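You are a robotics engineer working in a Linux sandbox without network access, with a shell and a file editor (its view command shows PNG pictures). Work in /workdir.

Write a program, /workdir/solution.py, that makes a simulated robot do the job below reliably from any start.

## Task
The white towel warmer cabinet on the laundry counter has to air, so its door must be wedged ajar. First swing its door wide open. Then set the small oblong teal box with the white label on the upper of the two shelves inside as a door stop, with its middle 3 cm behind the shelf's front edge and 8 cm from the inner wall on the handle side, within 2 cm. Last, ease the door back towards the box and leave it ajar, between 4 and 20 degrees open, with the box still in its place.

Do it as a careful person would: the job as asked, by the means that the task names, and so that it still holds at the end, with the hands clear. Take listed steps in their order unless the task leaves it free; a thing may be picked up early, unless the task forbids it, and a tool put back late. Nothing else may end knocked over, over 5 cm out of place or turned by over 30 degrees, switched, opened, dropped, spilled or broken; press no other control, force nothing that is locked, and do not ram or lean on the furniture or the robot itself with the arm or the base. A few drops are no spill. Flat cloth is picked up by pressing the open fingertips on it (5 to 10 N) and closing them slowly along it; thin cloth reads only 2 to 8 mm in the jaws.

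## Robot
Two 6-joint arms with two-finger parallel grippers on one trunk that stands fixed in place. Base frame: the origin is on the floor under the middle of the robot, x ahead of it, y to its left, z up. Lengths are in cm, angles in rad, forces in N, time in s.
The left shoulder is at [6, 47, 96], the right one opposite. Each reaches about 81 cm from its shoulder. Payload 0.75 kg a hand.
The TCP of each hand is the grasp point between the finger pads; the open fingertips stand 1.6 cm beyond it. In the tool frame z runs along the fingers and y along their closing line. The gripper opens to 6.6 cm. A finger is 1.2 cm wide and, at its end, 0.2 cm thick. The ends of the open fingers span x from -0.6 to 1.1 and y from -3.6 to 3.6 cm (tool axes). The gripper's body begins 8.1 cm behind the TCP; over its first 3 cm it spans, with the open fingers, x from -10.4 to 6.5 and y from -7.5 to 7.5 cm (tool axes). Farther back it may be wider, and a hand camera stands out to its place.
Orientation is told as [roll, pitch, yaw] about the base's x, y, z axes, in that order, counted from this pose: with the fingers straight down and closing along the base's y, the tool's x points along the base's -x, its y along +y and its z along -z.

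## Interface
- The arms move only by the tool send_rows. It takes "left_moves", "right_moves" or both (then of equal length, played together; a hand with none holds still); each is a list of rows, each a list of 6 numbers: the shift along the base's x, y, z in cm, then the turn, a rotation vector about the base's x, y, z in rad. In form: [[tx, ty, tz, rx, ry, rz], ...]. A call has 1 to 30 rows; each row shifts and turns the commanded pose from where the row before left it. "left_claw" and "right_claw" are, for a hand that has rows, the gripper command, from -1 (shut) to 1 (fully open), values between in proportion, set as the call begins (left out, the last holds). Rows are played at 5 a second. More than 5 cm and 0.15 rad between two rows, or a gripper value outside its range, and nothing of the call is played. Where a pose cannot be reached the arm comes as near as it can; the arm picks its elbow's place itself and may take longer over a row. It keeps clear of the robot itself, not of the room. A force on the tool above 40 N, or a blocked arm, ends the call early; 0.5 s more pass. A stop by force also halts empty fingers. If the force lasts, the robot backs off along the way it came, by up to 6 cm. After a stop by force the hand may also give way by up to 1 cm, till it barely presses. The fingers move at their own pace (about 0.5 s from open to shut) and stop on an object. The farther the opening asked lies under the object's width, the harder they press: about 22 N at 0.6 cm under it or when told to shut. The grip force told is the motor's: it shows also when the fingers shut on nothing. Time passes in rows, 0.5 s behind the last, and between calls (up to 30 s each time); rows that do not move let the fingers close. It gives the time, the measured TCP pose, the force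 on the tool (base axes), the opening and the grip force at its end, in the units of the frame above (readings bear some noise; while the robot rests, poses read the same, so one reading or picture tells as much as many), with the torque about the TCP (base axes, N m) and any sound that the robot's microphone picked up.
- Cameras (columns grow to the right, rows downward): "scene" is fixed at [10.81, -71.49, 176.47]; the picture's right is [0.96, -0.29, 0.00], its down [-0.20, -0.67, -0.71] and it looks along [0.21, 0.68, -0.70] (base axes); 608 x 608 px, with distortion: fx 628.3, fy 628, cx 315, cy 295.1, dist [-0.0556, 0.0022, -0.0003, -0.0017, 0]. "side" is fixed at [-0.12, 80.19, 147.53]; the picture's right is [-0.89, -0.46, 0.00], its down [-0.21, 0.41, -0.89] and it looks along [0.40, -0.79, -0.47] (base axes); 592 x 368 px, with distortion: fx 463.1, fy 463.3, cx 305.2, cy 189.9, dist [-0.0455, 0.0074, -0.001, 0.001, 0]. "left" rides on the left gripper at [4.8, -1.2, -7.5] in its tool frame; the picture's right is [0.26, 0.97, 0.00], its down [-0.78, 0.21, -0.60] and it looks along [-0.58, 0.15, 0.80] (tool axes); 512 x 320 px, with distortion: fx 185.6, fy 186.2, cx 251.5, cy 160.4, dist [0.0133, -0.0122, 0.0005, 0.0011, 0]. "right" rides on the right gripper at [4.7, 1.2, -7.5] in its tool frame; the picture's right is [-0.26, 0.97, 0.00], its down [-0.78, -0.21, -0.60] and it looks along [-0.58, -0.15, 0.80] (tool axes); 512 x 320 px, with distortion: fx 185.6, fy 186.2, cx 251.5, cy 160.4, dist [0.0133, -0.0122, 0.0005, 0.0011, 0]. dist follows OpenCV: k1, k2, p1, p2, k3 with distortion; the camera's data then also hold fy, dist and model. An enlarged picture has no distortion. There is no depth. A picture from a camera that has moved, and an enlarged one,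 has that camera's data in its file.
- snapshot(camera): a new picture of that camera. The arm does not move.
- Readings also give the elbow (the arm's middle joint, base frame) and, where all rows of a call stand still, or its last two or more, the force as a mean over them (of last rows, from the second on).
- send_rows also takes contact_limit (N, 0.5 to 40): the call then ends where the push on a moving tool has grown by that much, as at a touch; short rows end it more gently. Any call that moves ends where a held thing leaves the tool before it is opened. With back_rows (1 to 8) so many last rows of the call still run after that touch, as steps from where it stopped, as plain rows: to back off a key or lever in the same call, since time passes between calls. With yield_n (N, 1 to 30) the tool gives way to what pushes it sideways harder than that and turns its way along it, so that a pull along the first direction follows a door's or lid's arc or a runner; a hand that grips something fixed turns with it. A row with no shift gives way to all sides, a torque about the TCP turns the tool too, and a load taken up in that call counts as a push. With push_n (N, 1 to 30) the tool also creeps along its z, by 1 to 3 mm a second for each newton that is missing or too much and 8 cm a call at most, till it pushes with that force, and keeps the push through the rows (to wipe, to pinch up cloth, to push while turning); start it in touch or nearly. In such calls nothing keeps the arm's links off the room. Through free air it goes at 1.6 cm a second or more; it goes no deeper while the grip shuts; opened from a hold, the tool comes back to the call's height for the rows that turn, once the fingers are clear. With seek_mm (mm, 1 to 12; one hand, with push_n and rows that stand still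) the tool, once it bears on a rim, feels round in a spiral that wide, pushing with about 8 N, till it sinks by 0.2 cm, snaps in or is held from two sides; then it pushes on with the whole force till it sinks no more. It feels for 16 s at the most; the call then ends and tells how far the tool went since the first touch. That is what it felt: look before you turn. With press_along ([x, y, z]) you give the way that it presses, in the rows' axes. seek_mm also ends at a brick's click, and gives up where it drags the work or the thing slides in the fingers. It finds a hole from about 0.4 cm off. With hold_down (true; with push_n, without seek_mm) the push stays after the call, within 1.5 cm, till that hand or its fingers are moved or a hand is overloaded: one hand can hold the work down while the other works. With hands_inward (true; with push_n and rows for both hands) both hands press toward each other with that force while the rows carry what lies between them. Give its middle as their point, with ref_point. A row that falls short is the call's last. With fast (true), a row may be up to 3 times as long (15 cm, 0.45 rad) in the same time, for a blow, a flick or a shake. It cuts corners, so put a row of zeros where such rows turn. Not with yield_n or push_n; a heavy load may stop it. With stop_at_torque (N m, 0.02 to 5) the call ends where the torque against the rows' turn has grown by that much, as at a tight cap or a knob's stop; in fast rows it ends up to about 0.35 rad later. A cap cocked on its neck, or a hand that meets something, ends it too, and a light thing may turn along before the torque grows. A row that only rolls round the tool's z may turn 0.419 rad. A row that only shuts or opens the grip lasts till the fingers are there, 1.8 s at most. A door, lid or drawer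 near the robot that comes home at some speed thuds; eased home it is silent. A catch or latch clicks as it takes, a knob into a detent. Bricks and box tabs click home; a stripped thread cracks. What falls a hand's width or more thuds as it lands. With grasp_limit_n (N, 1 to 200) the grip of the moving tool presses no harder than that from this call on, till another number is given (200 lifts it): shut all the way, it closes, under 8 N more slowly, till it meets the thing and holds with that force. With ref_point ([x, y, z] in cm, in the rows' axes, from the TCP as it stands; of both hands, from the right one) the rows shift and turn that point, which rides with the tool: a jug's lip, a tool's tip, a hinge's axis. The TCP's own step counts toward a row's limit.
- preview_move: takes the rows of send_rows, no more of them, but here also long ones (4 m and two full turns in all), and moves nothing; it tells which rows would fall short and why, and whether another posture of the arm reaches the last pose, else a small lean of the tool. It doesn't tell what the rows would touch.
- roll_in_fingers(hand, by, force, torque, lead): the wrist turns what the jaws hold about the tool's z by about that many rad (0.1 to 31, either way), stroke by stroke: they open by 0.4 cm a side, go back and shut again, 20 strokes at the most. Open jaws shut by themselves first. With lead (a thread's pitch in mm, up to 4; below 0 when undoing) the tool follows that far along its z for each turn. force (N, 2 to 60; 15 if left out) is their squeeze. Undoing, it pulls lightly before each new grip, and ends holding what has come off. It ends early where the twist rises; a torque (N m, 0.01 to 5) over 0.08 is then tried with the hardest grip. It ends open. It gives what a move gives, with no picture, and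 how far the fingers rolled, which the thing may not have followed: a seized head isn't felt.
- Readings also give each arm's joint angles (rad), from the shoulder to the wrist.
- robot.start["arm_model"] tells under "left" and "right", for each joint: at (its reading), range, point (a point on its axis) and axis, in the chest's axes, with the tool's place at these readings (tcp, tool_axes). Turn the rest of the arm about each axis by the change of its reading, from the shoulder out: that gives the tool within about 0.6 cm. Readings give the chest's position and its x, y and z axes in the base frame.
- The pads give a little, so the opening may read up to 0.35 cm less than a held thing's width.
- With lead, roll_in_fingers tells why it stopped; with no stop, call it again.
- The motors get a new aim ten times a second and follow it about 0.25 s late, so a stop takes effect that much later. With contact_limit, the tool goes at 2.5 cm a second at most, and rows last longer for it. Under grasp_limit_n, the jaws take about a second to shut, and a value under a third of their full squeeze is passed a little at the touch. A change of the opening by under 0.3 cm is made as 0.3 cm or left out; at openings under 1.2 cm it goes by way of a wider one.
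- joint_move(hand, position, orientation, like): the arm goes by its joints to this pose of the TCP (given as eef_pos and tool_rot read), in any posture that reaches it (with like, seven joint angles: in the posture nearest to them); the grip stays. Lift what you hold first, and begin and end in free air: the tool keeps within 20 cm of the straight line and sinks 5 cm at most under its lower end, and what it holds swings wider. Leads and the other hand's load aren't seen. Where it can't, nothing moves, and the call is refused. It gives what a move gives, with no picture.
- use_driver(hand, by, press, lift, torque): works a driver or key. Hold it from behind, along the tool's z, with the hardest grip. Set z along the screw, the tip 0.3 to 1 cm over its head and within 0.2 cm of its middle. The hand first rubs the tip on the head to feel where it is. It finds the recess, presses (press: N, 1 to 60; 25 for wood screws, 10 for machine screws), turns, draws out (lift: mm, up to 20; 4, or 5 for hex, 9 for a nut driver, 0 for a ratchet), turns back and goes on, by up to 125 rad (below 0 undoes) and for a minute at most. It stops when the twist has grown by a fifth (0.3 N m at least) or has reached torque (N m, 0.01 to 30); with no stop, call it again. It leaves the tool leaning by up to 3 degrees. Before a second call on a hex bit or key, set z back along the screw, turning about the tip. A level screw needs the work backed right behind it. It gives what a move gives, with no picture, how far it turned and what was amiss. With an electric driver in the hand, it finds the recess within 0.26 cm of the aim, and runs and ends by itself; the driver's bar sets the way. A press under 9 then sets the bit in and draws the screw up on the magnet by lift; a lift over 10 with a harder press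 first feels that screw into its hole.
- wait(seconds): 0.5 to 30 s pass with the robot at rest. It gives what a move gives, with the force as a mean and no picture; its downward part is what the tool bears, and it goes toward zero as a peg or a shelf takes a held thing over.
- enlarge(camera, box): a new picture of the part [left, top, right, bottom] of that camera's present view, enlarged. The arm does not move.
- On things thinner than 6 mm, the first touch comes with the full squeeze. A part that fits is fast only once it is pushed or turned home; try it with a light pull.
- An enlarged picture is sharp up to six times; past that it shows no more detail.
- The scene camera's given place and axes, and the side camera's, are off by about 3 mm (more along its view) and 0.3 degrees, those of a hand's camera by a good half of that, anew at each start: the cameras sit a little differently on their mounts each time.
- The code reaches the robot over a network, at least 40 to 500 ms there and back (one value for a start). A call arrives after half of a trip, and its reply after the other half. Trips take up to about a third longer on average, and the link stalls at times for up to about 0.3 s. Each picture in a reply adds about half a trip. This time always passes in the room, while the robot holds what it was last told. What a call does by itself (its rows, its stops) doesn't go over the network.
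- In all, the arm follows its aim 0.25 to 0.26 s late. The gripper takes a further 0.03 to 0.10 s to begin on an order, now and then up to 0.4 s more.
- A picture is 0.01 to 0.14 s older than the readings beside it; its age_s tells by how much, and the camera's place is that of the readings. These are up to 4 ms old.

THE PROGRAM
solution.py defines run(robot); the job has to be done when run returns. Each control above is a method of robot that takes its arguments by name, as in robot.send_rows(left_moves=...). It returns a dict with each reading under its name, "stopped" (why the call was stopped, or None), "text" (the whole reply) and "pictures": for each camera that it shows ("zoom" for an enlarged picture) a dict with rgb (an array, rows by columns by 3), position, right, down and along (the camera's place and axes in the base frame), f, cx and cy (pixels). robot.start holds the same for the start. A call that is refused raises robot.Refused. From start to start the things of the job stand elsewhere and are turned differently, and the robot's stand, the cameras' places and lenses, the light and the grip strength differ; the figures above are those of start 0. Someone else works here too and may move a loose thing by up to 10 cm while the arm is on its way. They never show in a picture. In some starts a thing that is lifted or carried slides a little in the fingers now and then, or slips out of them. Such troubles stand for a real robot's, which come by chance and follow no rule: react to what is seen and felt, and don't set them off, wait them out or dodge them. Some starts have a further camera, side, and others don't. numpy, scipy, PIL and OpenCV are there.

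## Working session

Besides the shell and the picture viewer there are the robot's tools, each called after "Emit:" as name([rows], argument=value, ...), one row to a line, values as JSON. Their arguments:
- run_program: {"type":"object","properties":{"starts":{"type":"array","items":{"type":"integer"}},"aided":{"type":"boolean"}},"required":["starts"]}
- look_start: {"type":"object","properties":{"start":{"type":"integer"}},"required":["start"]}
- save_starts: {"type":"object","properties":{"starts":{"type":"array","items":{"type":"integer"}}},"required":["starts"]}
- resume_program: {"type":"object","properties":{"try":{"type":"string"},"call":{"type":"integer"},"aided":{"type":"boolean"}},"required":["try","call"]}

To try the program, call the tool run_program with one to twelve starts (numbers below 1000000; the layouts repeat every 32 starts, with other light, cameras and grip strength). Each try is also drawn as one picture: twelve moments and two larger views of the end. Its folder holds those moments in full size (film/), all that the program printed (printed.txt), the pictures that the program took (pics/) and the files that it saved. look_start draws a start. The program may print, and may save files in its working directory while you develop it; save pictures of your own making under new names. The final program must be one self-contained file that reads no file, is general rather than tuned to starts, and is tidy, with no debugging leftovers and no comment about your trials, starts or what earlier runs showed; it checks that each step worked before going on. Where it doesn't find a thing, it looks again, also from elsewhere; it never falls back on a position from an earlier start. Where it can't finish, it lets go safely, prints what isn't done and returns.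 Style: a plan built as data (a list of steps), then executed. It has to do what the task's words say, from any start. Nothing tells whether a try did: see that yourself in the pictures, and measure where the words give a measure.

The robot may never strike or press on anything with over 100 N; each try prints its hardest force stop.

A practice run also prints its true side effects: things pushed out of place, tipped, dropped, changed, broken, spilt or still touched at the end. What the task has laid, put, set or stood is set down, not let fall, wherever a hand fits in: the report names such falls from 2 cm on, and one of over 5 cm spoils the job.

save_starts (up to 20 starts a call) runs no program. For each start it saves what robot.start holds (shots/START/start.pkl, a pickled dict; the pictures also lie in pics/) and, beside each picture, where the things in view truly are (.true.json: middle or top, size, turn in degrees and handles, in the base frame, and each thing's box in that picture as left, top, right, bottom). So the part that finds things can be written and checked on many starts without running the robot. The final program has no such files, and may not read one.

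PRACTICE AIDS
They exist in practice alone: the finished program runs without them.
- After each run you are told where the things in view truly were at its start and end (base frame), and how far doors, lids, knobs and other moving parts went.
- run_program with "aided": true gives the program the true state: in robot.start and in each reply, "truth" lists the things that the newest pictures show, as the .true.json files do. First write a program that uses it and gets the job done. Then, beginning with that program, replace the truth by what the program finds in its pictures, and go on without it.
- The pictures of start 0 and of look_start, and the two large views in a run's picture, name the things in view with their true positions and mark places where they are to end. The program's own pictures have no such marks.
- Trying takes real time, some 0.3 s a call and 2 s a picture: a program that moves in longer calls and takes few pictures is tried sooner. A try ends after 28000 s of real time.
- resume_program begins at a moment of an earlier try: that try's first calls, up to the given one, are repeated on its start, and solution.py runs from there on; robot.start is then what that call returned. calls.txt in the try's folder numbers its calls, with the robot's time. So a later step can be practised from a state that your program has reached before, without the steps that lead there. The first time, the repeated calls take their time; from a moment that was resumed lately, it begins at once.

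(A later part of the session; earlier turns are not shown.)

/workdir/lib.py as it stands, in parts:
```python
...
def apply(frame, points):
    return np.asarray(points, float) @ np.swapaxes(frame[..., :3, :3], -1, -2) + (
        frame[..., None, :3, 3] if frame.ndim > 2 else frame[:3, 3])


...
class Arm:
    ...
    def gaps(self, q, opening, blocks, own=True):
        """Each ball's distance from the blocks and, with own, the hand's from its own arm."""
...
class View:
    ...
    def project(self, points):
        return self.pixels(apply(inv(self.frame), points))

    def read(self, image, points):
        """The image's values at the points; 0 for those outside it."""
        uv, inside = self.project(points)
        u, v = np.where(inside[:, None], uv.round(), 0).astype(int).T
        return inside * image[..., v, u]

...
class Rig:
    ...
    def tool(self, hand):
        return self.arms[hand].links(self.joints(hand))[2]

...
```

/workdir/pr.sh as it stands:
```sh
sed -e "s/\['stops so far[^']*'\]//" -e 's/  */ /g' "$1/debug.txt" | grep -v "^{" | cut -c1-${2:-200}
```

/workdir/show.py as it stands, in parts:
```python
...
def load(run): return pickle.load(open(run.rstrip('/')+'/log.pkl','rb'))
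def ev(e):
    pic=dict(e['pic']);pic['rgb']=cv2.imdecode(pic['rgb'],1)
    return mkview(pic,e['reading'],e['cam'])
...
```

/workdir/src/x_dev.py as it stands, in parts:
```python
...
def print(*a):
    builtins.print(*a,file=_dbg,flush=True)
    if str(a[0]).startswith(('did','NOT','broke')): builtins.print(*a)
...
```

```bash
cd /workdir && echo == 4011 && sh pr.sh runs/029_start4011 260 | sed -n '/done: check the box.s place/,$p' | head -70; python rstat.py runs/029_*
```

```text
== 4011
done: check the box's place
 door #65 95.5 lead 100 expected 95.5 true 95.7
 plan push 3.5 left [ 39. 111.5 0. ] [25. 15. 0.] 30
 #66 t135 r 15 [ 40.9 -23.5 144.3] F [-2 0 -7] w 6.6 0.1 [ 0.8 -0.2 1.1 -0.8 0.8 1.2] 
 #67 t138 l 6 [ 28.6 55.2 116. ] F [1 1 1] w 0.0 24.0 [-0.3 -0.3 1.6 0. 1.9 -0.3] 
 #68 t145 l 15 [ 20.8 56.8 115.2] F [7 0 7] w 0.0 23.9 [ 0.5 -1. 2.2 -0.9 1.7 0.8] 
 #69 t149 l 15 [ 21.3 50.4 112.1] F [ 0 -3 8] w 0.0 23.8 [ 1.3 -1. 2.4 -1.1 2. 1.2] 
 #70 t152 l 15 [ 21.8 30.2 111.9] F [0 4 7] w 0.0 24.3 [ 1.8 -1. 2.6 -1.3 1.3 1.5] 
 #71 t157 l 18 [ 20.6 14.6 110.7] F [-3 10 -4] w 0.0 23.8 [ 1.6 -0.5 2.4 -1.5 0.8 1.8] 
 #72 t161 l 18 [ 25.7 -0.5 110.6] F [-2 15 -3] w 0.0 24.2 [ 1.4 0. 1.9 -1.6 0.6 1.8] 
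 #73 t166 l 18 [ 36.2 -12.5 110.3] F [-7 20 -4] w 0.0 23.7 [ 1.3 0.5 1.2 -1.3 0.6 1.4] 
 door #75 36.0 lead 75 expected 33.5 true 35.5
 #76 t170 l 6 [ 33.1 -9.9 110.8] F [ 4 -25 0] w 0.0 23.5 [ 1.3 0.4 1.3 -1.3 0.6 1.4] 
 door #78 41.5 lead 84 expected 36.0 true 41.1
 plan push 3.5 right [ 39. 111.5 0. ] [-50. 15. 0.] 11
 #79 t176 l 10 [ 30.8 -8. 113.9] F [-4 14 -5] w 0.0 0.1 [ 1.3 0.3 1.4 -1.3 0.6 1.5] ['stopped in row 5 (left hand): the force on the tool passed its limit at 40 N (the readings are from after the stop); the commanded pose is now the measured one']
did not work: ease the door back until it is ajar
 door #81 45.5 lead 106 expected 41.5 true 45.2
 plan push 3.5 right [ 39. 111.5 0. ] [-50. 15. 0.] 11
 #82 t184 l 17 [ 26.8 12.7 149.3] F [ 2 2 -9] w 0.0 0.0 [ 1.4 -0.2 1.2 -1.3 0.8 1.5] 
 #83 t186 r 6 [ 40.6 -23.8 144.9] F [-1 1 -1] w 0.0 25.8 [ 0.8 -0.2 1.1 -0.8 0.8 1.2] 
 #84 t189 r 10 [ 35.8 -9. 127.2] F [1 0 6] w 0.0 25.6 [ 1.2 -0.1 1.4 -1. 0.9 1.4] 
 #85 t192 r 9 [ 28.6 -4.5 110.9] F [1 2 4] w 0.0 25.8 [ 1.5 0.2 1.7 -1.3 1.2 1.8] 
 #86 t196 r 15 [ 38. -13.6 109.3] F [-1 2 -5] w 0.0 25.3 [ 1.2 0.1 1.8 -1.3 1.3 1.8] 
 #87 t199 r 14 [ 49. -19.5 110. ] F [-10 -11 -3] w 0.0 25.0 [ 0.9 0.3 1.6 -1.3 1.2 1.7] 
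 door #89 14.5 lead 125 expected 14.2 true 14.4
 #90 t203 r 5 [ 51.4 -19.8 110.6] F [-10 -12 -3] w 0.0 25.7 [ 0.9 0.3 1.5 -1.3 1.2 1.7] 
 #91 t205 r 5 [ 47.4 -18. 111.1] F [10 15 1] w 0.0 25.3 [ 1. 0.2 1.6 -1.3 1.2 1.7] 
 door #93 11.0 lead 123 expected 11.0 true 10.8
done: ease the door back until it is ajar
 #94 t210 r 12 [ 42. -23.7 105.9] F [12 10 5] w 0.0 25.2 [ 0.7 0.1 1.6 -0.3 1.3 0.3] 
 #95 t213 r 11 [ 50.9 -33.4 111.3] F [ 1 -1 6] w 0.0 25.0 [-0. 0.1 1.6 0.9 1.2 -1.2] 
 #96 t216 r 6 [ 51. -33.4 111.2] F [1 0 6] w 6.6 0.0 [-0. 0.1 1.6 0.9 1.2 -1.2] 
 look #97 [ 0.08 -0.33 0.05] [ 0.1 -0. -0.6] merit 128
 door #99 11.0 lead 221 expected 11.0 true 10.8
 box #99 [ 66.49 -10.8 103.33] yaw 2.4 pitch 0.8 merit 73 traced 0.92 ([66.6, -11.1, 103.5], -85.0, 0)
done: check the door and the box through the gap
 #100 t221 r 3 [ 49.4 -39.8 111.5] F [ 8 0 -2] w 6.6 0.1 [-0.2 0. 1.6 0.9 1.3 -1.2] 
 door #102 11.0 lead 157 expected 11.0 true 10.8
done: clear the hands
END {'left': (array([0., 0., 0., 0., 0., 0.]), array([0., 0., 0.])), 'right': (array([ 0.9, -0.1, 0.2, -2.9, -1.2, -0.3]), array([-0.7, 0.2, 0.1]))} cpu 51
029_start4000 side cab ('145', '57') doorlead 45.0 derr 1.2 look 71 box [42, 59] sb 113 held [26, 44, 45] F 29 #75 l3.5>96 l2.5>11 cpu 34
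029_start4001 side cab ('363', '363') doorlead 59.0 derr 0.7 look 48 box [58, 67] sb 305 held [27, 46, 47] F 30 #58 r4.0>96 l3.5>51 r3.5>11 cpu 46
029_start4002 side cab ('383', '383') doorlead 58.0 derr 0.6 look 47 box [62, 65] sb 262 held [26, 43, 45] F 30 #59 r4.0>96 l3.4>24 r4.0>11 cpu 47
029_start4003 side cab ('377', '377') doorlead 68.0 derr 0.5 look 47 box [63, 68] sb 292 held [24, 43, 44] F 30 #62 r4.0>96 l3.5>24 r4.0>11 cpu 52
029_start4004 side cab ('364', '364') doorlead 49.0 derr 0.5 look 46 box [61, 67] sb 266 held [26, 45, 56] F 29 #53 r4.0>96 l3.4>24 r4.0>11 cpu 47
029_start4005 side cab ('256', '117') doorlead 43.0 derr 1.6 look 65 box [43, 64] sb 244 held [24, 47, 50] F 35 #74 l3.5>96 l2.2>11 cpu 36
029_start4006 side cab ('335', '335') doorlead 74.0 derr 0.6 look 47 box [61, 64] sb 207 held [26, 44, 49] F 35 #60 r4.0>96 l3.4>24 r3.8>11 cpu 47
029_start4007 side cab ('228', '228') doorlead 62.0 derr 0.6 look 71 box [33, 62] sb 62 held [24, 51, 51] F 33 #86 l3.5>96 l2.2>11 cpu 47
029_start4008 side cab ('174', '58') doorlead 63.0 derr 1.0 look 50 box [42, 63] sb 165 held [25, 46, 49] F 30 #55 l3.8>96 l3.2>11 cpu 34
029_start4009 side cab ('196', '196') doorlead 18.0 derr 1.4 look 72 box [40, 63] sb 231 held [23, 48, 49] F 32 #75 l3.5>96 l2.4>11 l3.5>96 l2.5>11 cpu 62
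029_start4010 side cab ('340', '340') doorlead 85.0 derr 0.3 look 50 box [65, 66] sb 182 held [27, 50, 52] F 28 #16 r4.0>96 l3.2>24 r3.9>11 cpu 48
029_start4011 side cab ('331', '331') doorlead 75.0 derr 0.5 look 54 box [59, 65] sb 242 held [25, 52, 53] F 28 #55 r4.0>96 l3.5>30 r3.5>11 r3.5>11 cpu 51
```

```bash
cd /workdir && python show.py runs/029_start4011 74 75 77 78 80 81 raw && cp v/show.png v/s1.png && python show.py runs/029_start4009 82 134 && cp v/show.png v/s2.png
```

```text
(no output)
```

View /workdir/v/s1.png

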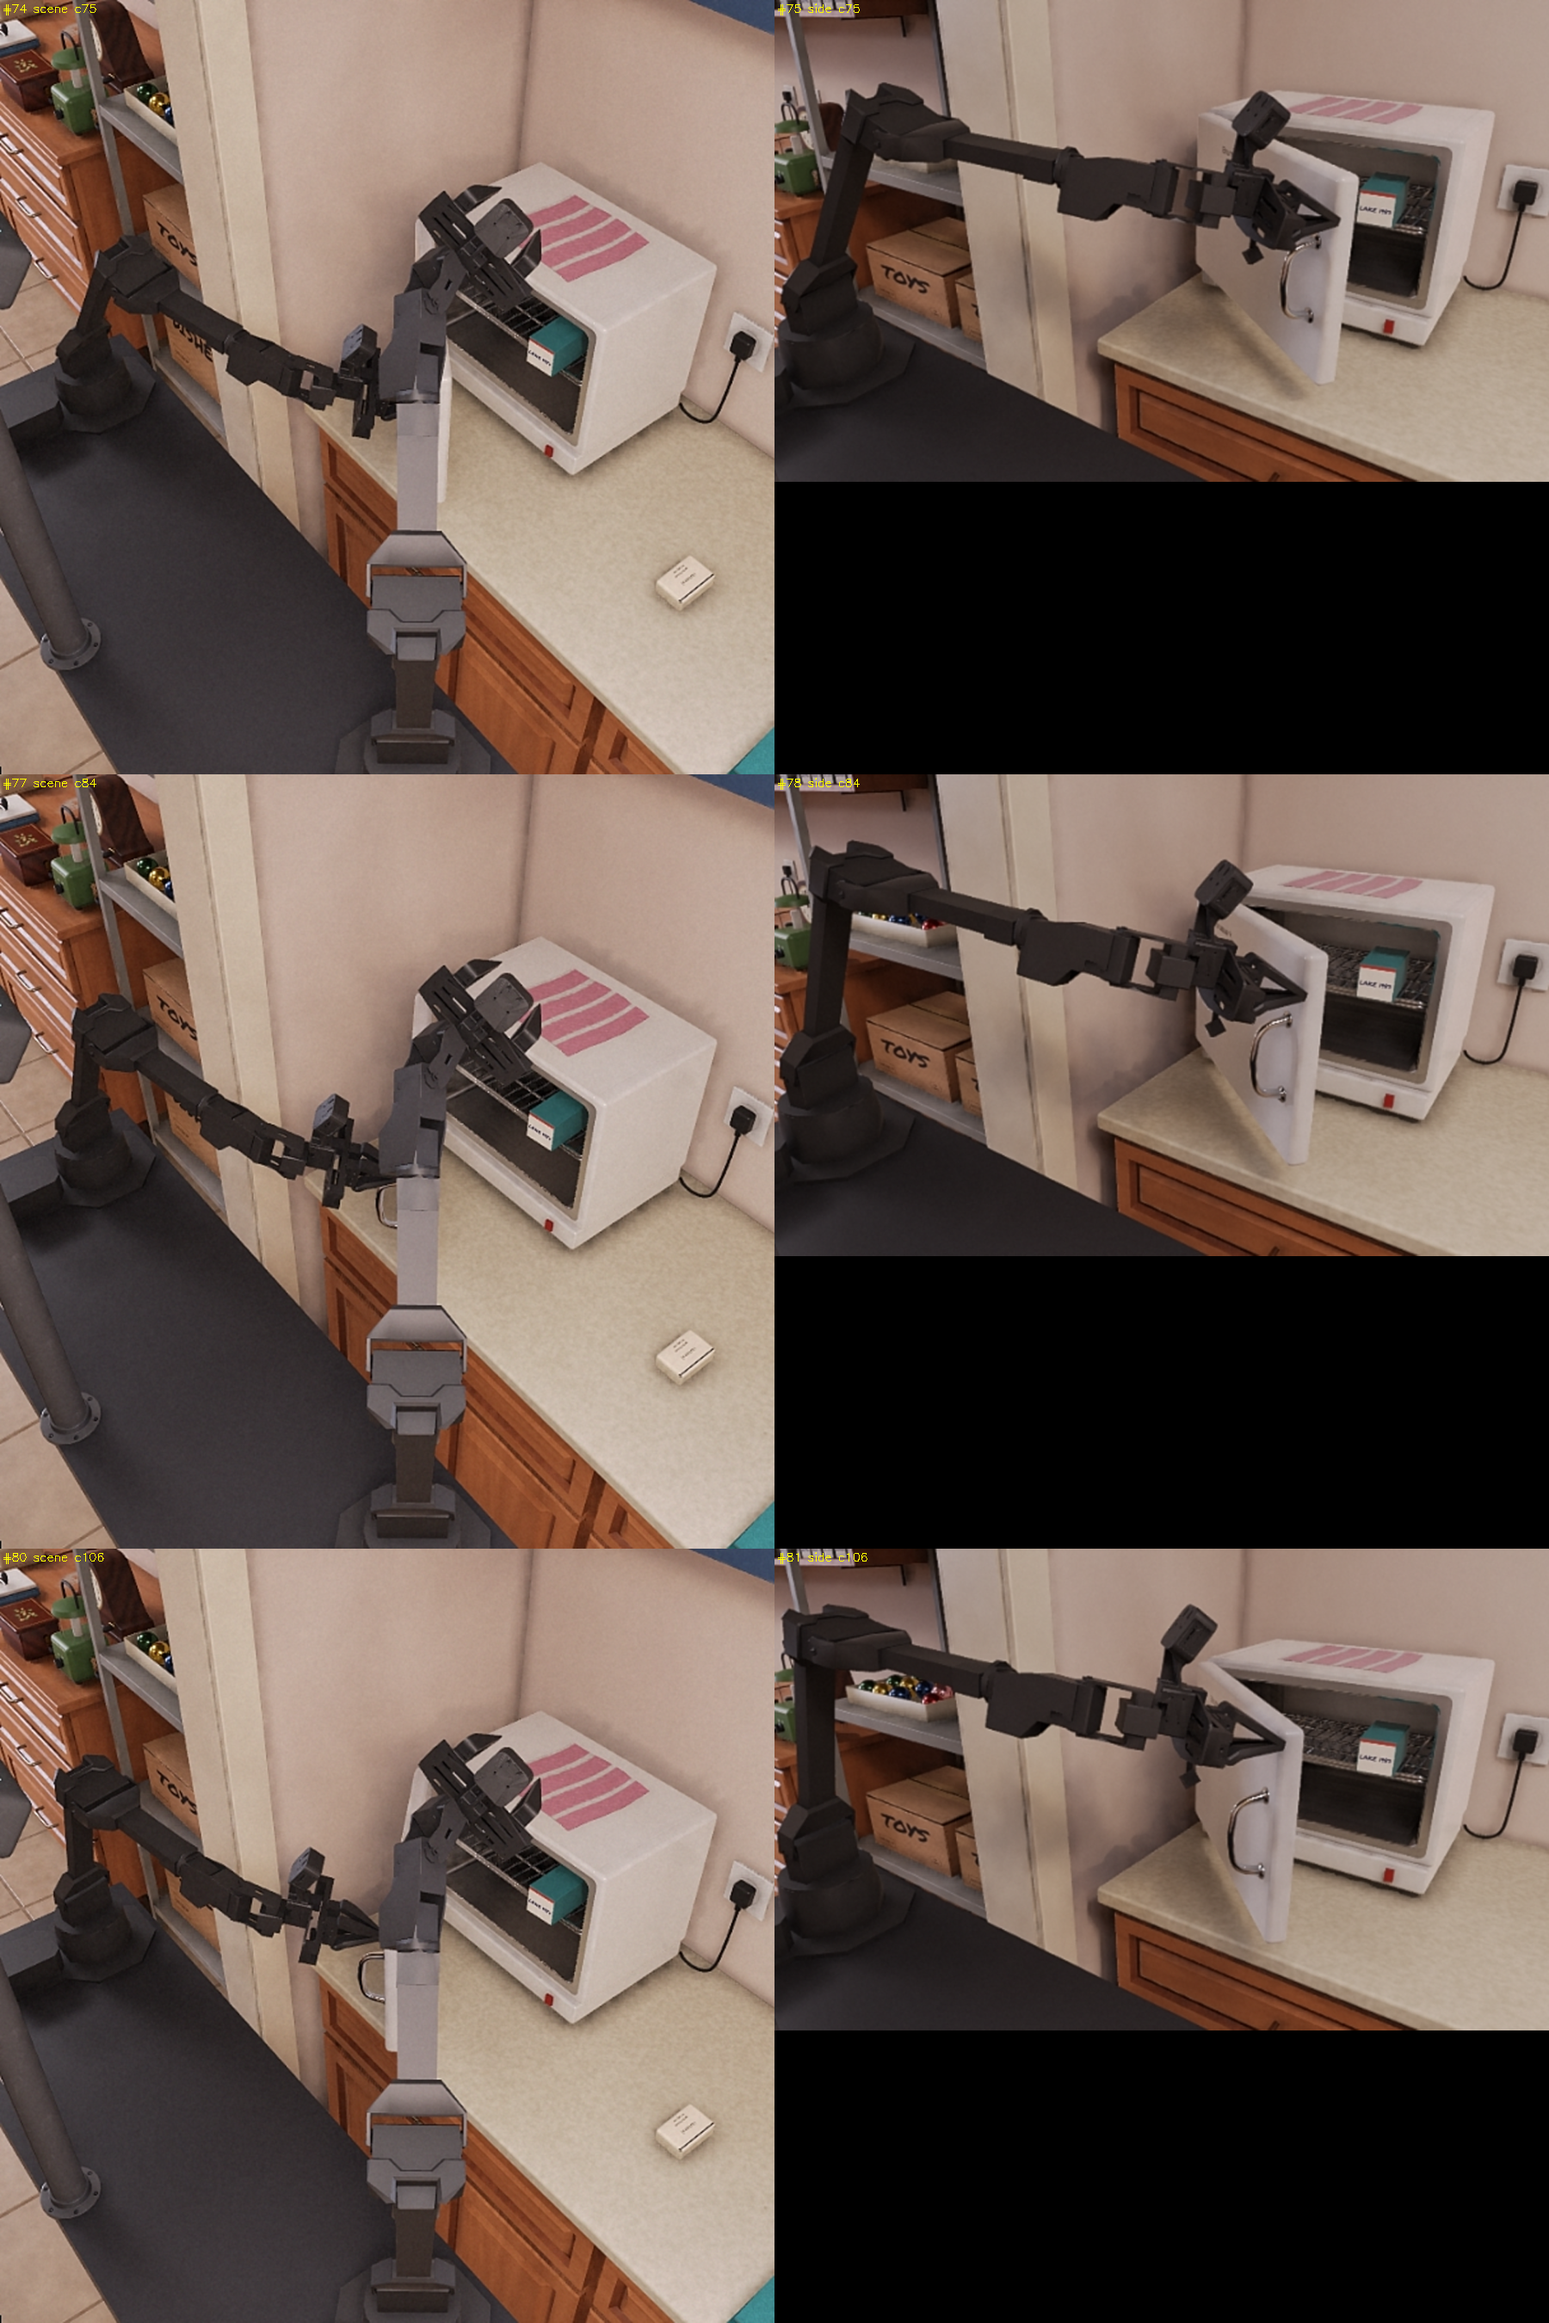

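View /workdir/v/s2.png

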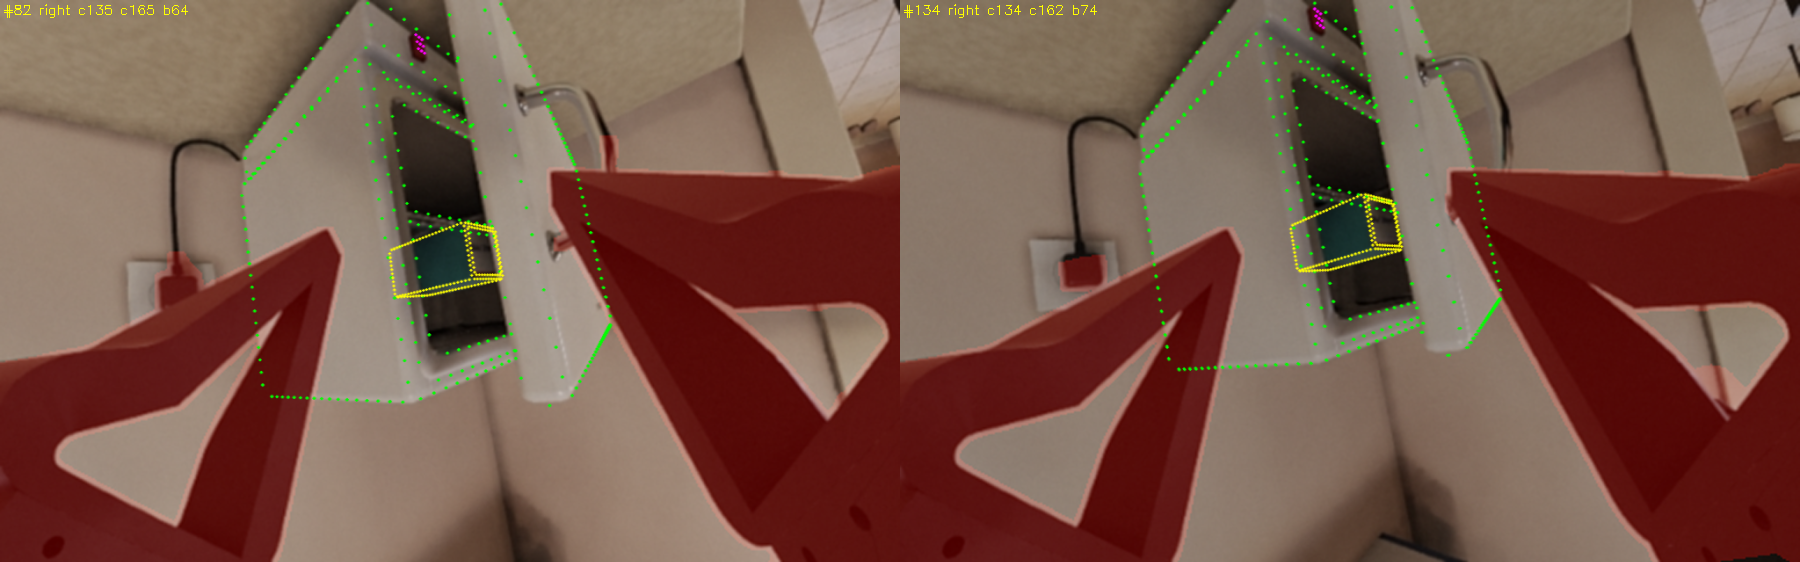

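```bash
cd /workdir && cat > q1.py <<'E'
import re,glob,numpy as np
rows=[];gaps=[]
for d in sorted(glob.glob('runs/0[12]*/debug.txt')):
    if int(d[5:8])<16: continue
    L=open(d).read().split('\n')
    for i,l in enumerate(L):
        m=re.match(r'\s+box #(\d+) \[([^\]]*)\].*merit (-?\d+) traced ([\d.]+) \(\[([^\]]*)\]',l)
        if m:
            p=np.array(m[2].split(),float);t=np.array(m[5].split(','),float)
            gap='through the gap' in L[i+1]
            rows.append((int(m[3]),float(m[4]),np.linalg.norm(p-t),gap,d[5:-10],m[1]))
    # door following on back-off
    ds=[(i,float(m[1]),float(m[2])) for i,l in enumerate(L) for m in [re.match(r'\s+door #\d+ [-\d.]+ lead -?\d+ expected ([-\d.]+) true ([\d.]+)',l)] if m]
    for i,l in enumerate(L):
        m=re.match(r'\s+plan push (.*) (\d+)$',l)
        if m:
            prev=[x for x in ds if x[0]<i][-1];nx=[x for x in ds if x[0]>i][:2]
            if len(nx)==2:
                s=np.sign(float(m[2])-prev[2]);back=(nx[0][2]-nx[1][2])*s
                lag=(nx[0][1]-nx[0][2])*s
                gaps.append((back,lag,d[5:-10],re.sub(' +',' ',m[1]),m[2]))
print(len(rows),'gap checks',sorted((r[1],r[0]) for r in rows if r[3])[:14])
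print('wrong',sorted((r[0],r[1],round(r[2],1)) for r in rows if r[2]>2.2 and r[0]>20))
print('right but low',sorted((r[1],r[0],r[3]) for r in rows if r[2]<=2.2 and r[1]<0.85))
print(len(gaps));
for g in sorted(gaps)[::-1][:8]: print(g)
print('lags');
for g in sorted(gaps,key=lambda g:-g[1])[:10]: print(g)
from collections import Counter
print(Counter((re.sub(r'^[-\d.]+ ','',g[3]),'open' if int(g[4])>80 else 'close') for g in gaps).most_common(30))
E
python q1.py
```

```text
435 gap checks [(0.73, 64), (0.82, 59), (0.87, 57), (0.88, 59), (0.89, 62), (0.89, 66), (0.89, 77), (0.9, 74), (0.9, 78), (0.9, 79), (0.91, 67), (0.91, 73), (0.92, 62), (0.92, 66)]
wrong [(24, 0.47, np.float64(8.2)), (25, 0.44, np.float64(7.6)), (25, 0.49, np.float64(9.0)), (31, 0.38, np.float64(4.5)), (31, 0.5, np.float64(6.1)), (33, 0.45, np.float64(4.9)), (33, 0.56, np.float64(6.2)), (33, 0.56, np.float64(6.7)), (33, 0.56, np.float64(7.8)), (34, 0.56, np.float64(7.0)), (35, 0.53, np.float64(5.5)), (36, 0.41, np.float64(8.0)), (63, 0.96, np.float64(2.3)), (67, 0.99, np.float64(2.7)), (72, 0.96, np.float64(2.9)), (78, 1.0, np.float64(2.8)), (93, 1.0, np.float64(2.9))]
right but low [(0.73, 64, True), (0.82, 59, True)]
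269
(np.float64(5.699999999999996), np.float64(3.5), '018_start11', '3.5 left [ 39. 111.5 0. ] [25. 15. 0.]', '31')
(np.float64(5.600000000000001), np.float64(2.0), '029_start4011', '3.5 left [ 39. 111.5 0. ] [25. 15. 0.]', '30')
(np.float64(0.1999999999999993), np.float64(-0.6000000000000014), '018_start15', '3.3 left [ 39. 111.5 0. ] [25. 15. 0.]', '24')
(np.float64(-0.0), np.float64(2.099999999999998), '018_start13', '3.4 left [ 39. 111.5 0. ] [25. 15. 0.]', '24')
(np.float64(-0.0), np.float64(1.3000000000000007), '029_start4010', '3.2 left [ 39. 111.5 0. ] [25. 15. 0.]', '24')
(np.float64(-0.0), np.float64(1.3000000000000007), '024_start2032', '3.4 left [ 39. 111.5 0. ] [25. 15. 0.]', '24')
(np.float64(-0.0), np.float64(1.1999999999999993), '029_start4006', '3.4 left [ 39. 111.5 0. ] [25. 15. 0.]', '24')
(np.float64(-0.0), np.float64(0.9000000000000021), '018_start14', '3.4 left [ 39. 111.5 0. ] [25. 15. 0.]', '24')
lags
(np.float64(-30.800000000000004), np.float64(3.700000000000003), '029_start4011', '3.5 right [ 39. 111.5 0. ] [-50. 15. 0.]', '11')
(np.float64(5.699999999999996), np.float64(3.5), '018_start11', '3.5 left [ 39. 111.5 0. ] [25. 15. 0.]', '31')
(np.float64(-0.0), np.float64(2.099999999999998), '018_start13', '3.4 left [ 39. 111.5 0. ] [25. 15. 0.]', '24')
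(np.float64(5.600000000000001), np.float64(2.0), '029_start4011', '3.5 left [ 39. 111.5 0. ] [25. 15. 0.]', '30')
(np.float64(-0.0), np.float64(1.3000000000000007), '024_start2032', '3.4 left [ 39. 111.5 0. ] [25. 15. 0.]', '24')
(np.float64(-0.0), np.float64(1.3000000000000007), '029_start4010', '3.2 left [ 39. 111.5 0. ] [25. 15. 0.]', '24')
(np.float64(-0.0), np.float64(1.1999999999999993), '029_start4006', '3.4 left [ 39. 111.5 0. ] [25. 15. 0.]', '24')
(np.float64(-0.10000000000000142), np.float64(1.0), '027_start2033', '3.5 left [ 39. 111.5 0. ] [25. 15. 0.]', '50')
(np.float64(-0.0), np.float64(0.9000000000000021), '018_start14', '3.4 left [ 39. 111.5 0. ] [25. 15. 0.]', '24')
(np.float64(-0.0), np.float64(0.8999999999999986), '024_start2033', '3.5 left [ 39. 111.5 0. ] [25. 15. 0.]', '57')
[(('left [ 39. 111.5 0. ] [25. 15. 0.]', 'close'), 65), (('right [ 33. 111.5 0.6] [50. 15. 90.]', 'open'), 41), (('right [ 33. 111.5 0. ] [-50. 35. 0.]', 'close'), 33), (('right [ 33. 111.5 0.6] [50. 15. 0.]', 'open'), 32), (('left [ 39. 111.5 0.6] [ 50. 90. -90.]', 'open'), 26), (('left [ 39. 111.5 0.6] [ 0. 55. 0.]', 'close'), 13), (('right [ 39. 111.5 0. ] [-50. 15. 0.]', 'close'), 12), (('left [ 39. 111.5 0.6] [ 0. 35. -90.]', 'close'), 11), (('right [ 39. 111.5 0. ] [-75. 15. 0.]', 'close'), 10), (('left [ 39. 111.5 0.6] [75. 15. 0.]', 'open'), 6), (('right [ 27. 111.5 0. ] [-50. 15. 0.]', 'close'), 5), (('right [ 27. 111.5 0.6] [-75. 15. 0.]', 'close'), 3), (('left [ 27. 111.5 0. ] [25. 15. 90.]', 'close'), 3), (('left [ 39. 111.5 0.6] [ 0. 35. 0.]', 'close'), 3), (('left [ 39. 111.5 0.6] [50. 15. 0.]', 'close'), 2), (('right [ 39. 111.5 0. ] [-25. 15. 0.]', 'close'), 1), (('left [ 39. 111.5 0. ] [-25. 55. 0.]', 'close'), 1), (('left [ 33. 111.5 0.6] [ 0. 35. -90.]', 'close'),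 1), (('right [ 33. 111.5 0. ] [-75. 15. 0.]', 'close'), 1)]
```

```bash
cd /workdir && for r in 018_start11 025_start2043 018_start13 029_start4010 029_start4006; do echo == $r; sh pr.sh runs/$r 200 | sed -n '/done: check the box.s place/,$p' | grep -A16 -m1 "plan push" | tail -13; done 2>&1 | cut -c1-150; ls runs | grep -E "start(11|43|2027|2059|75)$"
```

```text
== 018_start11
 #66 t163 l 16 [ 11.6 40.2 110.1] F [-4 4 6] w 0.0 25.7 [ 0.5 -1. 2.1 0.2 1.9 0.1] 
 #67 t167 l 16 [ 21.6 30.2 111.9] F [0 4 6] w 0.0 26.0 [ 1.8 -1. 2.6 -1.3 1.3 1.5] 
 #68 t172 l 18 [ 20.4 14.2 110.8] F [-3 12 -4] w 0.0 25.5 [ 1.6 -0.5 2.4 -1.5 0.8 1.7] 
 #69 t176 l 18 [ 25.4 -1. 110.7] F [-4 14 -4] w 0.0 26.3 [ 1.4 0. 1.9 -1.6 0.7 1.8] 
 #70 t181 l 18 [ 35.9 -13.1 110.3] F [-6 22 -4] w 0.0 25.5 [ 1.3 0.5 1.1 -1.3 0.6 1.4] 
 door #72 37.5 lead 116 expected 33.6 true 37.1
 #73 t185 l 5 [ 32.7 -10.3 109.5] F [ 3 -26 0] w 0.0 25.8 [ 1.3 0.4 1.4 -1.4 0.6 1.5] 
 door #75 43.0 lead 92 expected 37.5 true 42.8
 plan push 3.5 right [ 39. 111.5 0. ] [-50. 15. 0.] 11
 #76 t192 l 10 [ 26.9 0.8 131.5] F [ 2 1 -8] w 0.0 26.4 [ 1.4 -0.1 1.5 -1.4 0.7 1.6] 
 #77 t195 l 9 [ 20.5 11.2 152. ] F [ 3 6 -13] w 0.0 25.7 [ 1.6 -0.2 1. -1.3 0.8 1.4] 
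 #78 t198 r 6 [ 40.3 -24. 145. ] F [1 1 2] w 0.0 23.3 [ 0.8 -0.2 1.1 -0.8 0.8 1.2] 
 #79 t202 r 17 [ 29.6 -6.2 111.5] F [2 1 5] w 0.0 22.8 [ 1.4 0.1 1.7 -1.3 1.3 1.8] 
== 025_start2043
 #69 t142 l 13 [ 22.7 31.7 111.8] F [5 5 5] w 0.0 26.1 [ 1.7 -1. 2.6 -1.3 1.3 1.5] 
 #70 t146 l 15 [ 21.5 18.6 110.7] F [-3 11 -5] w 0.0 25.8 [ 1.6 -0.6 2.4 -1.4 0.9 1.7] 
 #71 t150 l 15 [ 24.2 5.6 110.6] F [-4 12 -3] w 0.0 26.5 [ 1.4 -0.2 2.1 -1.6 0.7 1.8] 
 #72 t153 l 15 [ 31.4 -5.8 110.6] F [-6 15 -3] w 0.0 25.2 [ 1.3 0.2 1.6 -1.5 0.6 1.6] 
 #73 t157 l 14 [ 41.2 -13.8 110.2] F [-9 25 -4] w 0.0 25.6 [ 1.2 0.7 0.9 -1.1 0.7 1.2] 
 door #75 27.0 lead 152 expected 27.3 true 26.7
 #76 t160 l 6 [ 37.6 -11.5 111.1] F [ 8 -24 4] w 0.0 25.4 [ 1.2 0.5 1.1 -1.2 0.7 1.3] 
 door #78 27.0 lead 155 expected 27.0 true 26.7
 plan push 4.0 right [ 33. 111.5 0. ] [-50. 35. 0.] 11
 #79 t166 l 10 [ 31.5 0.7 132. ] F [ 5 -14 5] w 0.0 25.6 [ 1.3 0. 1.4 -1.3 0.7 1.4] 
 #80 t169 l 9 [ 25.5 11.6 149.8] F [ 2 -1 -10] w 0.0 26.3 [ 1.4 -0.2 1.1 -1.2 0.8 1.2] 
 #81 t171 r 6 [ 39.6 -24. 146.8] F [ 5 5 10] w 0.0 25.7 [ 0.9 -0.2 1.1 -0.9 0.8 1.2] 
 #82 t175 r 17 [ 39.3 -6.2 112.8] F [2 1 5] w 0.0 25.3 [ 1.2 0.3 1.3 -1. 1.2 1.3] 
== 018_start13
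 #85 t177 l 17 [ 20.5 30. 111.8] F [1 5 6] w 0.0 25.8 [ 1.9 -1. 2.6 -1.3 1.4 1.6] 
 #86 t182 l 20 [ 19.7 12.3 110.9] F [-3 11 -3] w 0.0 25.6 [ 1.6 -0.4 2.3 -1.5 0.8 1.8] 
 #87 t186 l 19 [ 26.4 -3.4 110.7] F [-3 15 -3] w 0.0 25.5 [ 1.4 0.1 1.8 -1.5 0.6 1.7] 
 #88 t191 l 19 [ 38.8 -14.9 110.3] F [-7 25 -4] w 0.0 25.7 [ 1.2 0.7 0.9 -1.1 0.7 1.2] 
 door #90 29.0 lead 118 expected 27.1 true 29.2
 #91 t194 l 5 [ 35.8 -12.3 109.6] F [ 7 -24 2] w 0.0 25.8 [ 1.3 0.5 1.2 -1.3 0.6 1.4] 
 door #93 29.0 lead 131 expected 29.0 true 29.2
 plan push 3.6 right [ 33. 111.5 0. ] [-50. 35. 0.] 11
 #94 t200 l 10 [ 27.7 -1.5 130.3] F [ 3 -16 7] w 0.0 26.2 [ 1.4 -0. 1.4 -1.3 0.6 1.5] 
 #95 t203 l 10 [ 19.3 9.3 150. ] F [ 4 -1 -9] w 0.0 26.0 [ 1.6 -0.2 1.1 -1.2 0.8 1.3] 
 #96 t206 r 6 [ 39.6 -23.3 147.2] F [ 1 -1 -2] w 0.0 24.9 [ 0.9 -0.2 1.1 -0.9 0.8 1.2] 
 #97 t210 r 17 [ 37.8 -5. 112.3] F [3 2 5] w 0.0 25.1 [ 1.2 0.2 1.4 -1. 1.2 1.4] 
 #98 t214 r 16 [ 49.5 -10.6 111. ] F [-12 -20 -10] w 0.0 25.6 [ 1. 0.4 1.1 -0.9 1.2 1.3] 
== 029_start4010
 #66 t154 l 17 [ 22.1 31.6 111.8] F [-1 -4 6] w 0.0 23.8 [ 1.8 -1. 2.6 -1.3 1.4 1.5] 
 #67 t157 l 15 [ 20.6 18.6 110.8] F [-3 10 -6] w 0.0 23.4 [ 1.6 -0.6 2.5 -1.4 0.9 1.7] 
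 #68 t161 l 15 [ 23.4 5.6 111. ] F [-4 13 -3] w 0.0 23.4 [ 1.5 -0.2 2.1 -1.6 0.7 1.8] 
 #69 t165 l 15 [ 30.6 -5.9 110.7] F [-6 16 -3] w 0.0 24.2 [ 1.3 0.2 1.6 -1.5 0.6 1.7] 
 #70 t169 l 14 [ 40.1 -13.8 110.4] F [-9 24 -4] w 0.0 23.3 [ 1.2 0.7 0.9 -1.1 0.6 1.2] 
 door #72 28.5 lead 132 expected 27.3 true 28.6
 #73 t173 l 6 [ 37.1 -11.6 111. ] F [ 8 -25 3] w 0.0 24.0 [ 1.3 0.5 1.1 -1.2 0.7 1.3] 
 door #75 28.5 lead 141 expected 28.5 true 28.6
 plan push 3.9 right [ 33. 111.5 0. ] [-50. 35. 0.] 11
 #76 t180 l 10 [ 31.2 0.6 131.5] F [ 5 -13 5] w 0.0 23.4 [ 1.3 -0. 1.4 -1.3 0.7 1.4] 
 #77 t182 l 9 [ 25.6 11.6 149.3] F [ 2 -1 -9] w 0.0 23.6 [ 1.4 -0.2 1.1 -1.2 0.8 1.2] 
 #78 t185 r 6 [ 40. -23.6 145.9] F [1 1 0] w 0.0 25.1 [ 0.9 -0.2 1.1 -0.8 0.8 1.2] 
 #79 t189 r 17 [ 39. -7.5 111. ] F [1 0 4] w 0.0 25.4 [ 1.2 0.2 1.4 -0.9 1.2 1.4] 
== 029_start4006
 #70 t162 l 17 [ 22.4 30.9 111.6] F [-1 -9 7] w 0.0 14.5 [ 1.7 -1. 2.6 -1.3 1.3 1.5] 
 #71 t167 l 20 [ 21.4 13.3 111.1] F [-4 11 -5] w 0.0 14.3 [ 1.5 -0.4 2.3 -1.5 0.8 1.8] 
 #72 t172 l 19 [ 28. -2.4 110.9] F [-5 14 -4] w 0.0 14.9 [ 1.4 0.1 1.8 -1.6 0.6 1.7] 
 #73 t177 l 19 [ 40.6 -14. 110.6] F [-9 25 -4] w 0.0 14.7 [ 1.2 0.7 0.9 -1.1 0.6 1.2] 
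 door #75 29.0 lead 74 expected 27.2 true 28.4
 #76 t181 l 6 [ 37.4 -11.8 111.1] F [ 7 -24 2] w 0.0 14.8 [ 1.3 0.5 1.1 -1.2 0.7 1.3] 
 door #78 29.0 lead 77 expected 29.0 true 28.4
 plan push 3.8 right [ 33. 111.5 0. ] [-50. 35. 0.] 11
 #79 t188 l 10 [ 31.1 0.5 131.6] F [ 4 -8 0] w 0.0 14.6 [ 1.3 0. 1.4 -1.3 0.7 1.4] 
 #80 t191 l 9 [ 25.3 11.7 149.3] F [ 1 -1 -10] w 0.0 14.9 [ 1.4 -0.2 1.1 -1.2 0.8 1.2] 
 #81 t194 r 6 [ 39.9 -23.9 145.7] F [0 2 0] w 0.0 16.9 [ 0.9 -0.2 1.1 -0.8 0.8 1.2] 
 #82 t198 r 16 [ 39.2 -7.4 112. ] F [2 1 4] w 0.0 17.0 [ 1.2 0.3 1.3 -0.9 1.3 1.3] 
 #83 t202 r 15 [ 50.6 -12.4 110.7] F [-12 -19 -8] w 0.0 16.8 [ 0.9 0.4 1.1 -0.9 1.3 1.2] 
018_start11
023_start2027
026_start2027
027_start2027
```

```bash
cd /workdir && python - <<'E'
import pickle,cv2,numpy as np
from show import *
out=[]
for run,ns in (('runs/029_start4011',(75,78,81)),('runs/029_start4010',(72,75))):
  for e in load(run):
    if e['n'] in ns:
        v,g=ev(e);im=v.picture['rgb'][...,::-1]
        t=g.tool('left');tip=apply(t,[(0.25,0,1.6)]);uv=v.project(tip)[0][0]
        x,y=uv.astype(int);c=im[y-45:y+45,x-55:x+35]
        c=cv2.resize(c,None,fx=5.5,fy=5.5,interpolation=cv2.INTER_CUBIC).copy()
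        cv2.circle(c,(int((uv[0]-x+55.5)*5.5),int((uv[1]-y+45.5)*5.5)),3,(0,255,0),-1)
        cv2.putText(c,'%s #%d'%(run[-4:],e['n']),(5,20),0,0.7,(0,255,255),2);out.append(c)
out.append(out[0]*0)
cv2.imwrite('v/a.png',np.vstack([np.hstack(out[:3]),np.hstack(out[3:6])]))
E
```

```text
(no output)
```

View /workdir/v/a.png

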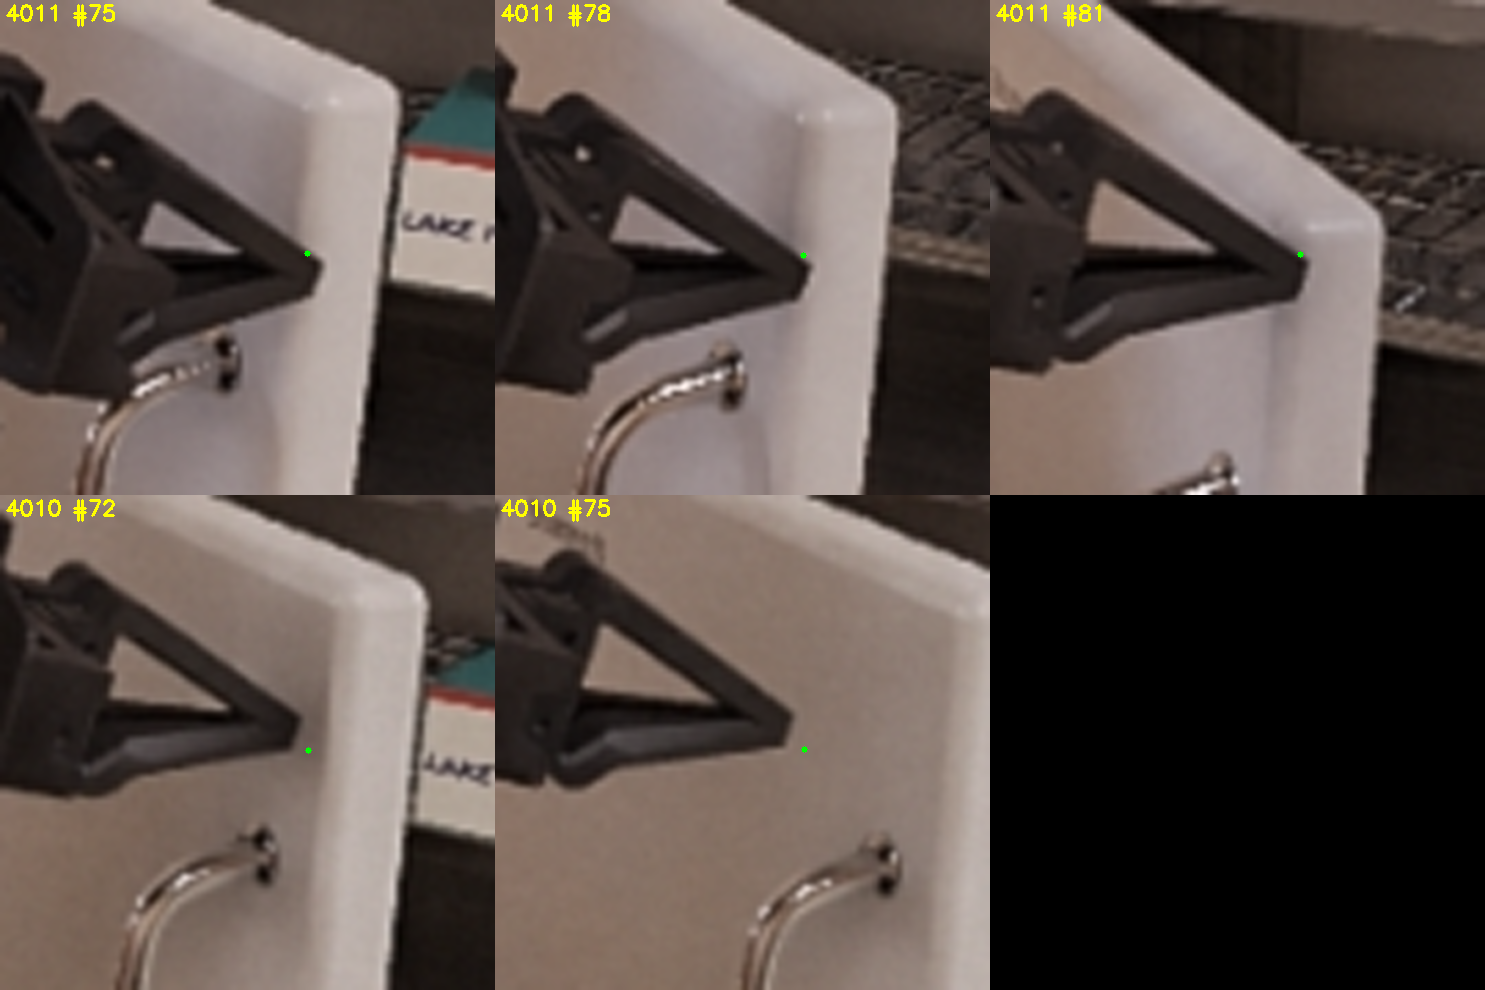

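```bash
cd /workdir && cat sim.py | head -80; cat ed.py
```

```text
"""Kinematic dry run of the whole plan with perfect senses: prints routes' clearances."""
import lib,dev,sys,time
from lib import *
np.set_printoptions(suppress=True,linewidth=200,precision=2)
class Dry(Job):
    def __init__(s,st):
        start,truth=dev.load(st)[:2];s.start=start
        class R:pass
        r=R();r.start=dict(start);Job.__init__(s,r);g=s.rig
        g.reading={k:v for k,v in start.items() if k!='pictures'}
        def follow(hand,tools,step):
            arm=g.arms[hand];q=arm.solve(np.array(tools))[0]
            g.reading[hand+'_joint angles']=np.insert(q[-1]*arm.senses,2,0);return True
        def grip(hand,o):
            g.reading[hand+'_grip_width']=o or s.width;return o or s.width
        route=g.route
        def route2(hand,target,blocks,care):
            t=time.time();w=route(hand,target,blocks,care);arm=g.arms[hand]
            if w is None: print('    no route',hand,care,'%.1fs'%(time.time()-t));return w
            q=arm.solve(w)[0];wall=arm.gaps(q,g.opening(hand),[(s.cabinet,c) for c in WALLS],False).min()
            print('   ',hand,'care',care,'to',w[-1][:3,3],'len %.0f'%np.linalg.norm(np.diff(w[:,:3,3],axis=0),axis=1).sum(),'zmax %.0f q3min %.2f q5min %.2f room %.2f wall %.1f'%(w[:,2,3].max(),q[:,2].min(),q[:,4].min(),arm.room(q).min(),wall),'%.1fs'%(time.time()-t));return w
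        g.follow,g.grip,g.route=follow,grip,route2;s.width=1.0;g.fixed_views=lambda:[]
    def look(s,hand): return 1
    def look_at_door(s,e,*v): s.angle=e;return True
    def track_box(s,h,d): return True
    def check_grasp(s): return True
    def lift_box(s,hand):
        t=s.rig.tool(hand);s.hold(hand,squared(inv(s.box)@t));s.rig.follow(hand,[shifted(t,x) for x in way_out(s.cabinet,s.box)],1);return True
if __name__=='__main__':
  import json,glob
  for st in map(int,sys.argv[1:]):
    j=Dry(st);T={}
    for f in glob.glob('shots/%d/**/*.true.json'%st,recursive=True):
        d=json.load(open(f))
        for t in (d if isinstance(d,list) else d.get('things',[])): T[t['name']]=t
    j.cabinet=pose((*T['towel warmer door']['pivot'][:2],0));j.box=pose(T['slide box']['centre']) if 'slide box' in T else j.cabinet@pose((-15,-47,83.75))
    print('start',st,j.cabinet[:2,3])
    for f,w in ((j.unlatch,1),(j.swing_wide,0),(j.check_open,0),(j.pick_box,5.6),(j.place_box,5.6),(j.check_box,0),(j.ease_door,0),(j.check_gap,0),(j.clear_hands,0)):
        j.width=w;r=f();print('  ',f.__name__,r,'%.0f'%(j.angle/DEG),'box yaw %.0f'%(np.arctan2(j.box[1,0],j.box[0,0])/DEG))
def sub(path,old,new):
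    path='src/'+path if '/' not in path else path
    t=open(path).read()
    assert t.count(old)==1,(path,old,t.count(old))
    open(path,'w').write(t.replace(old,new))
```

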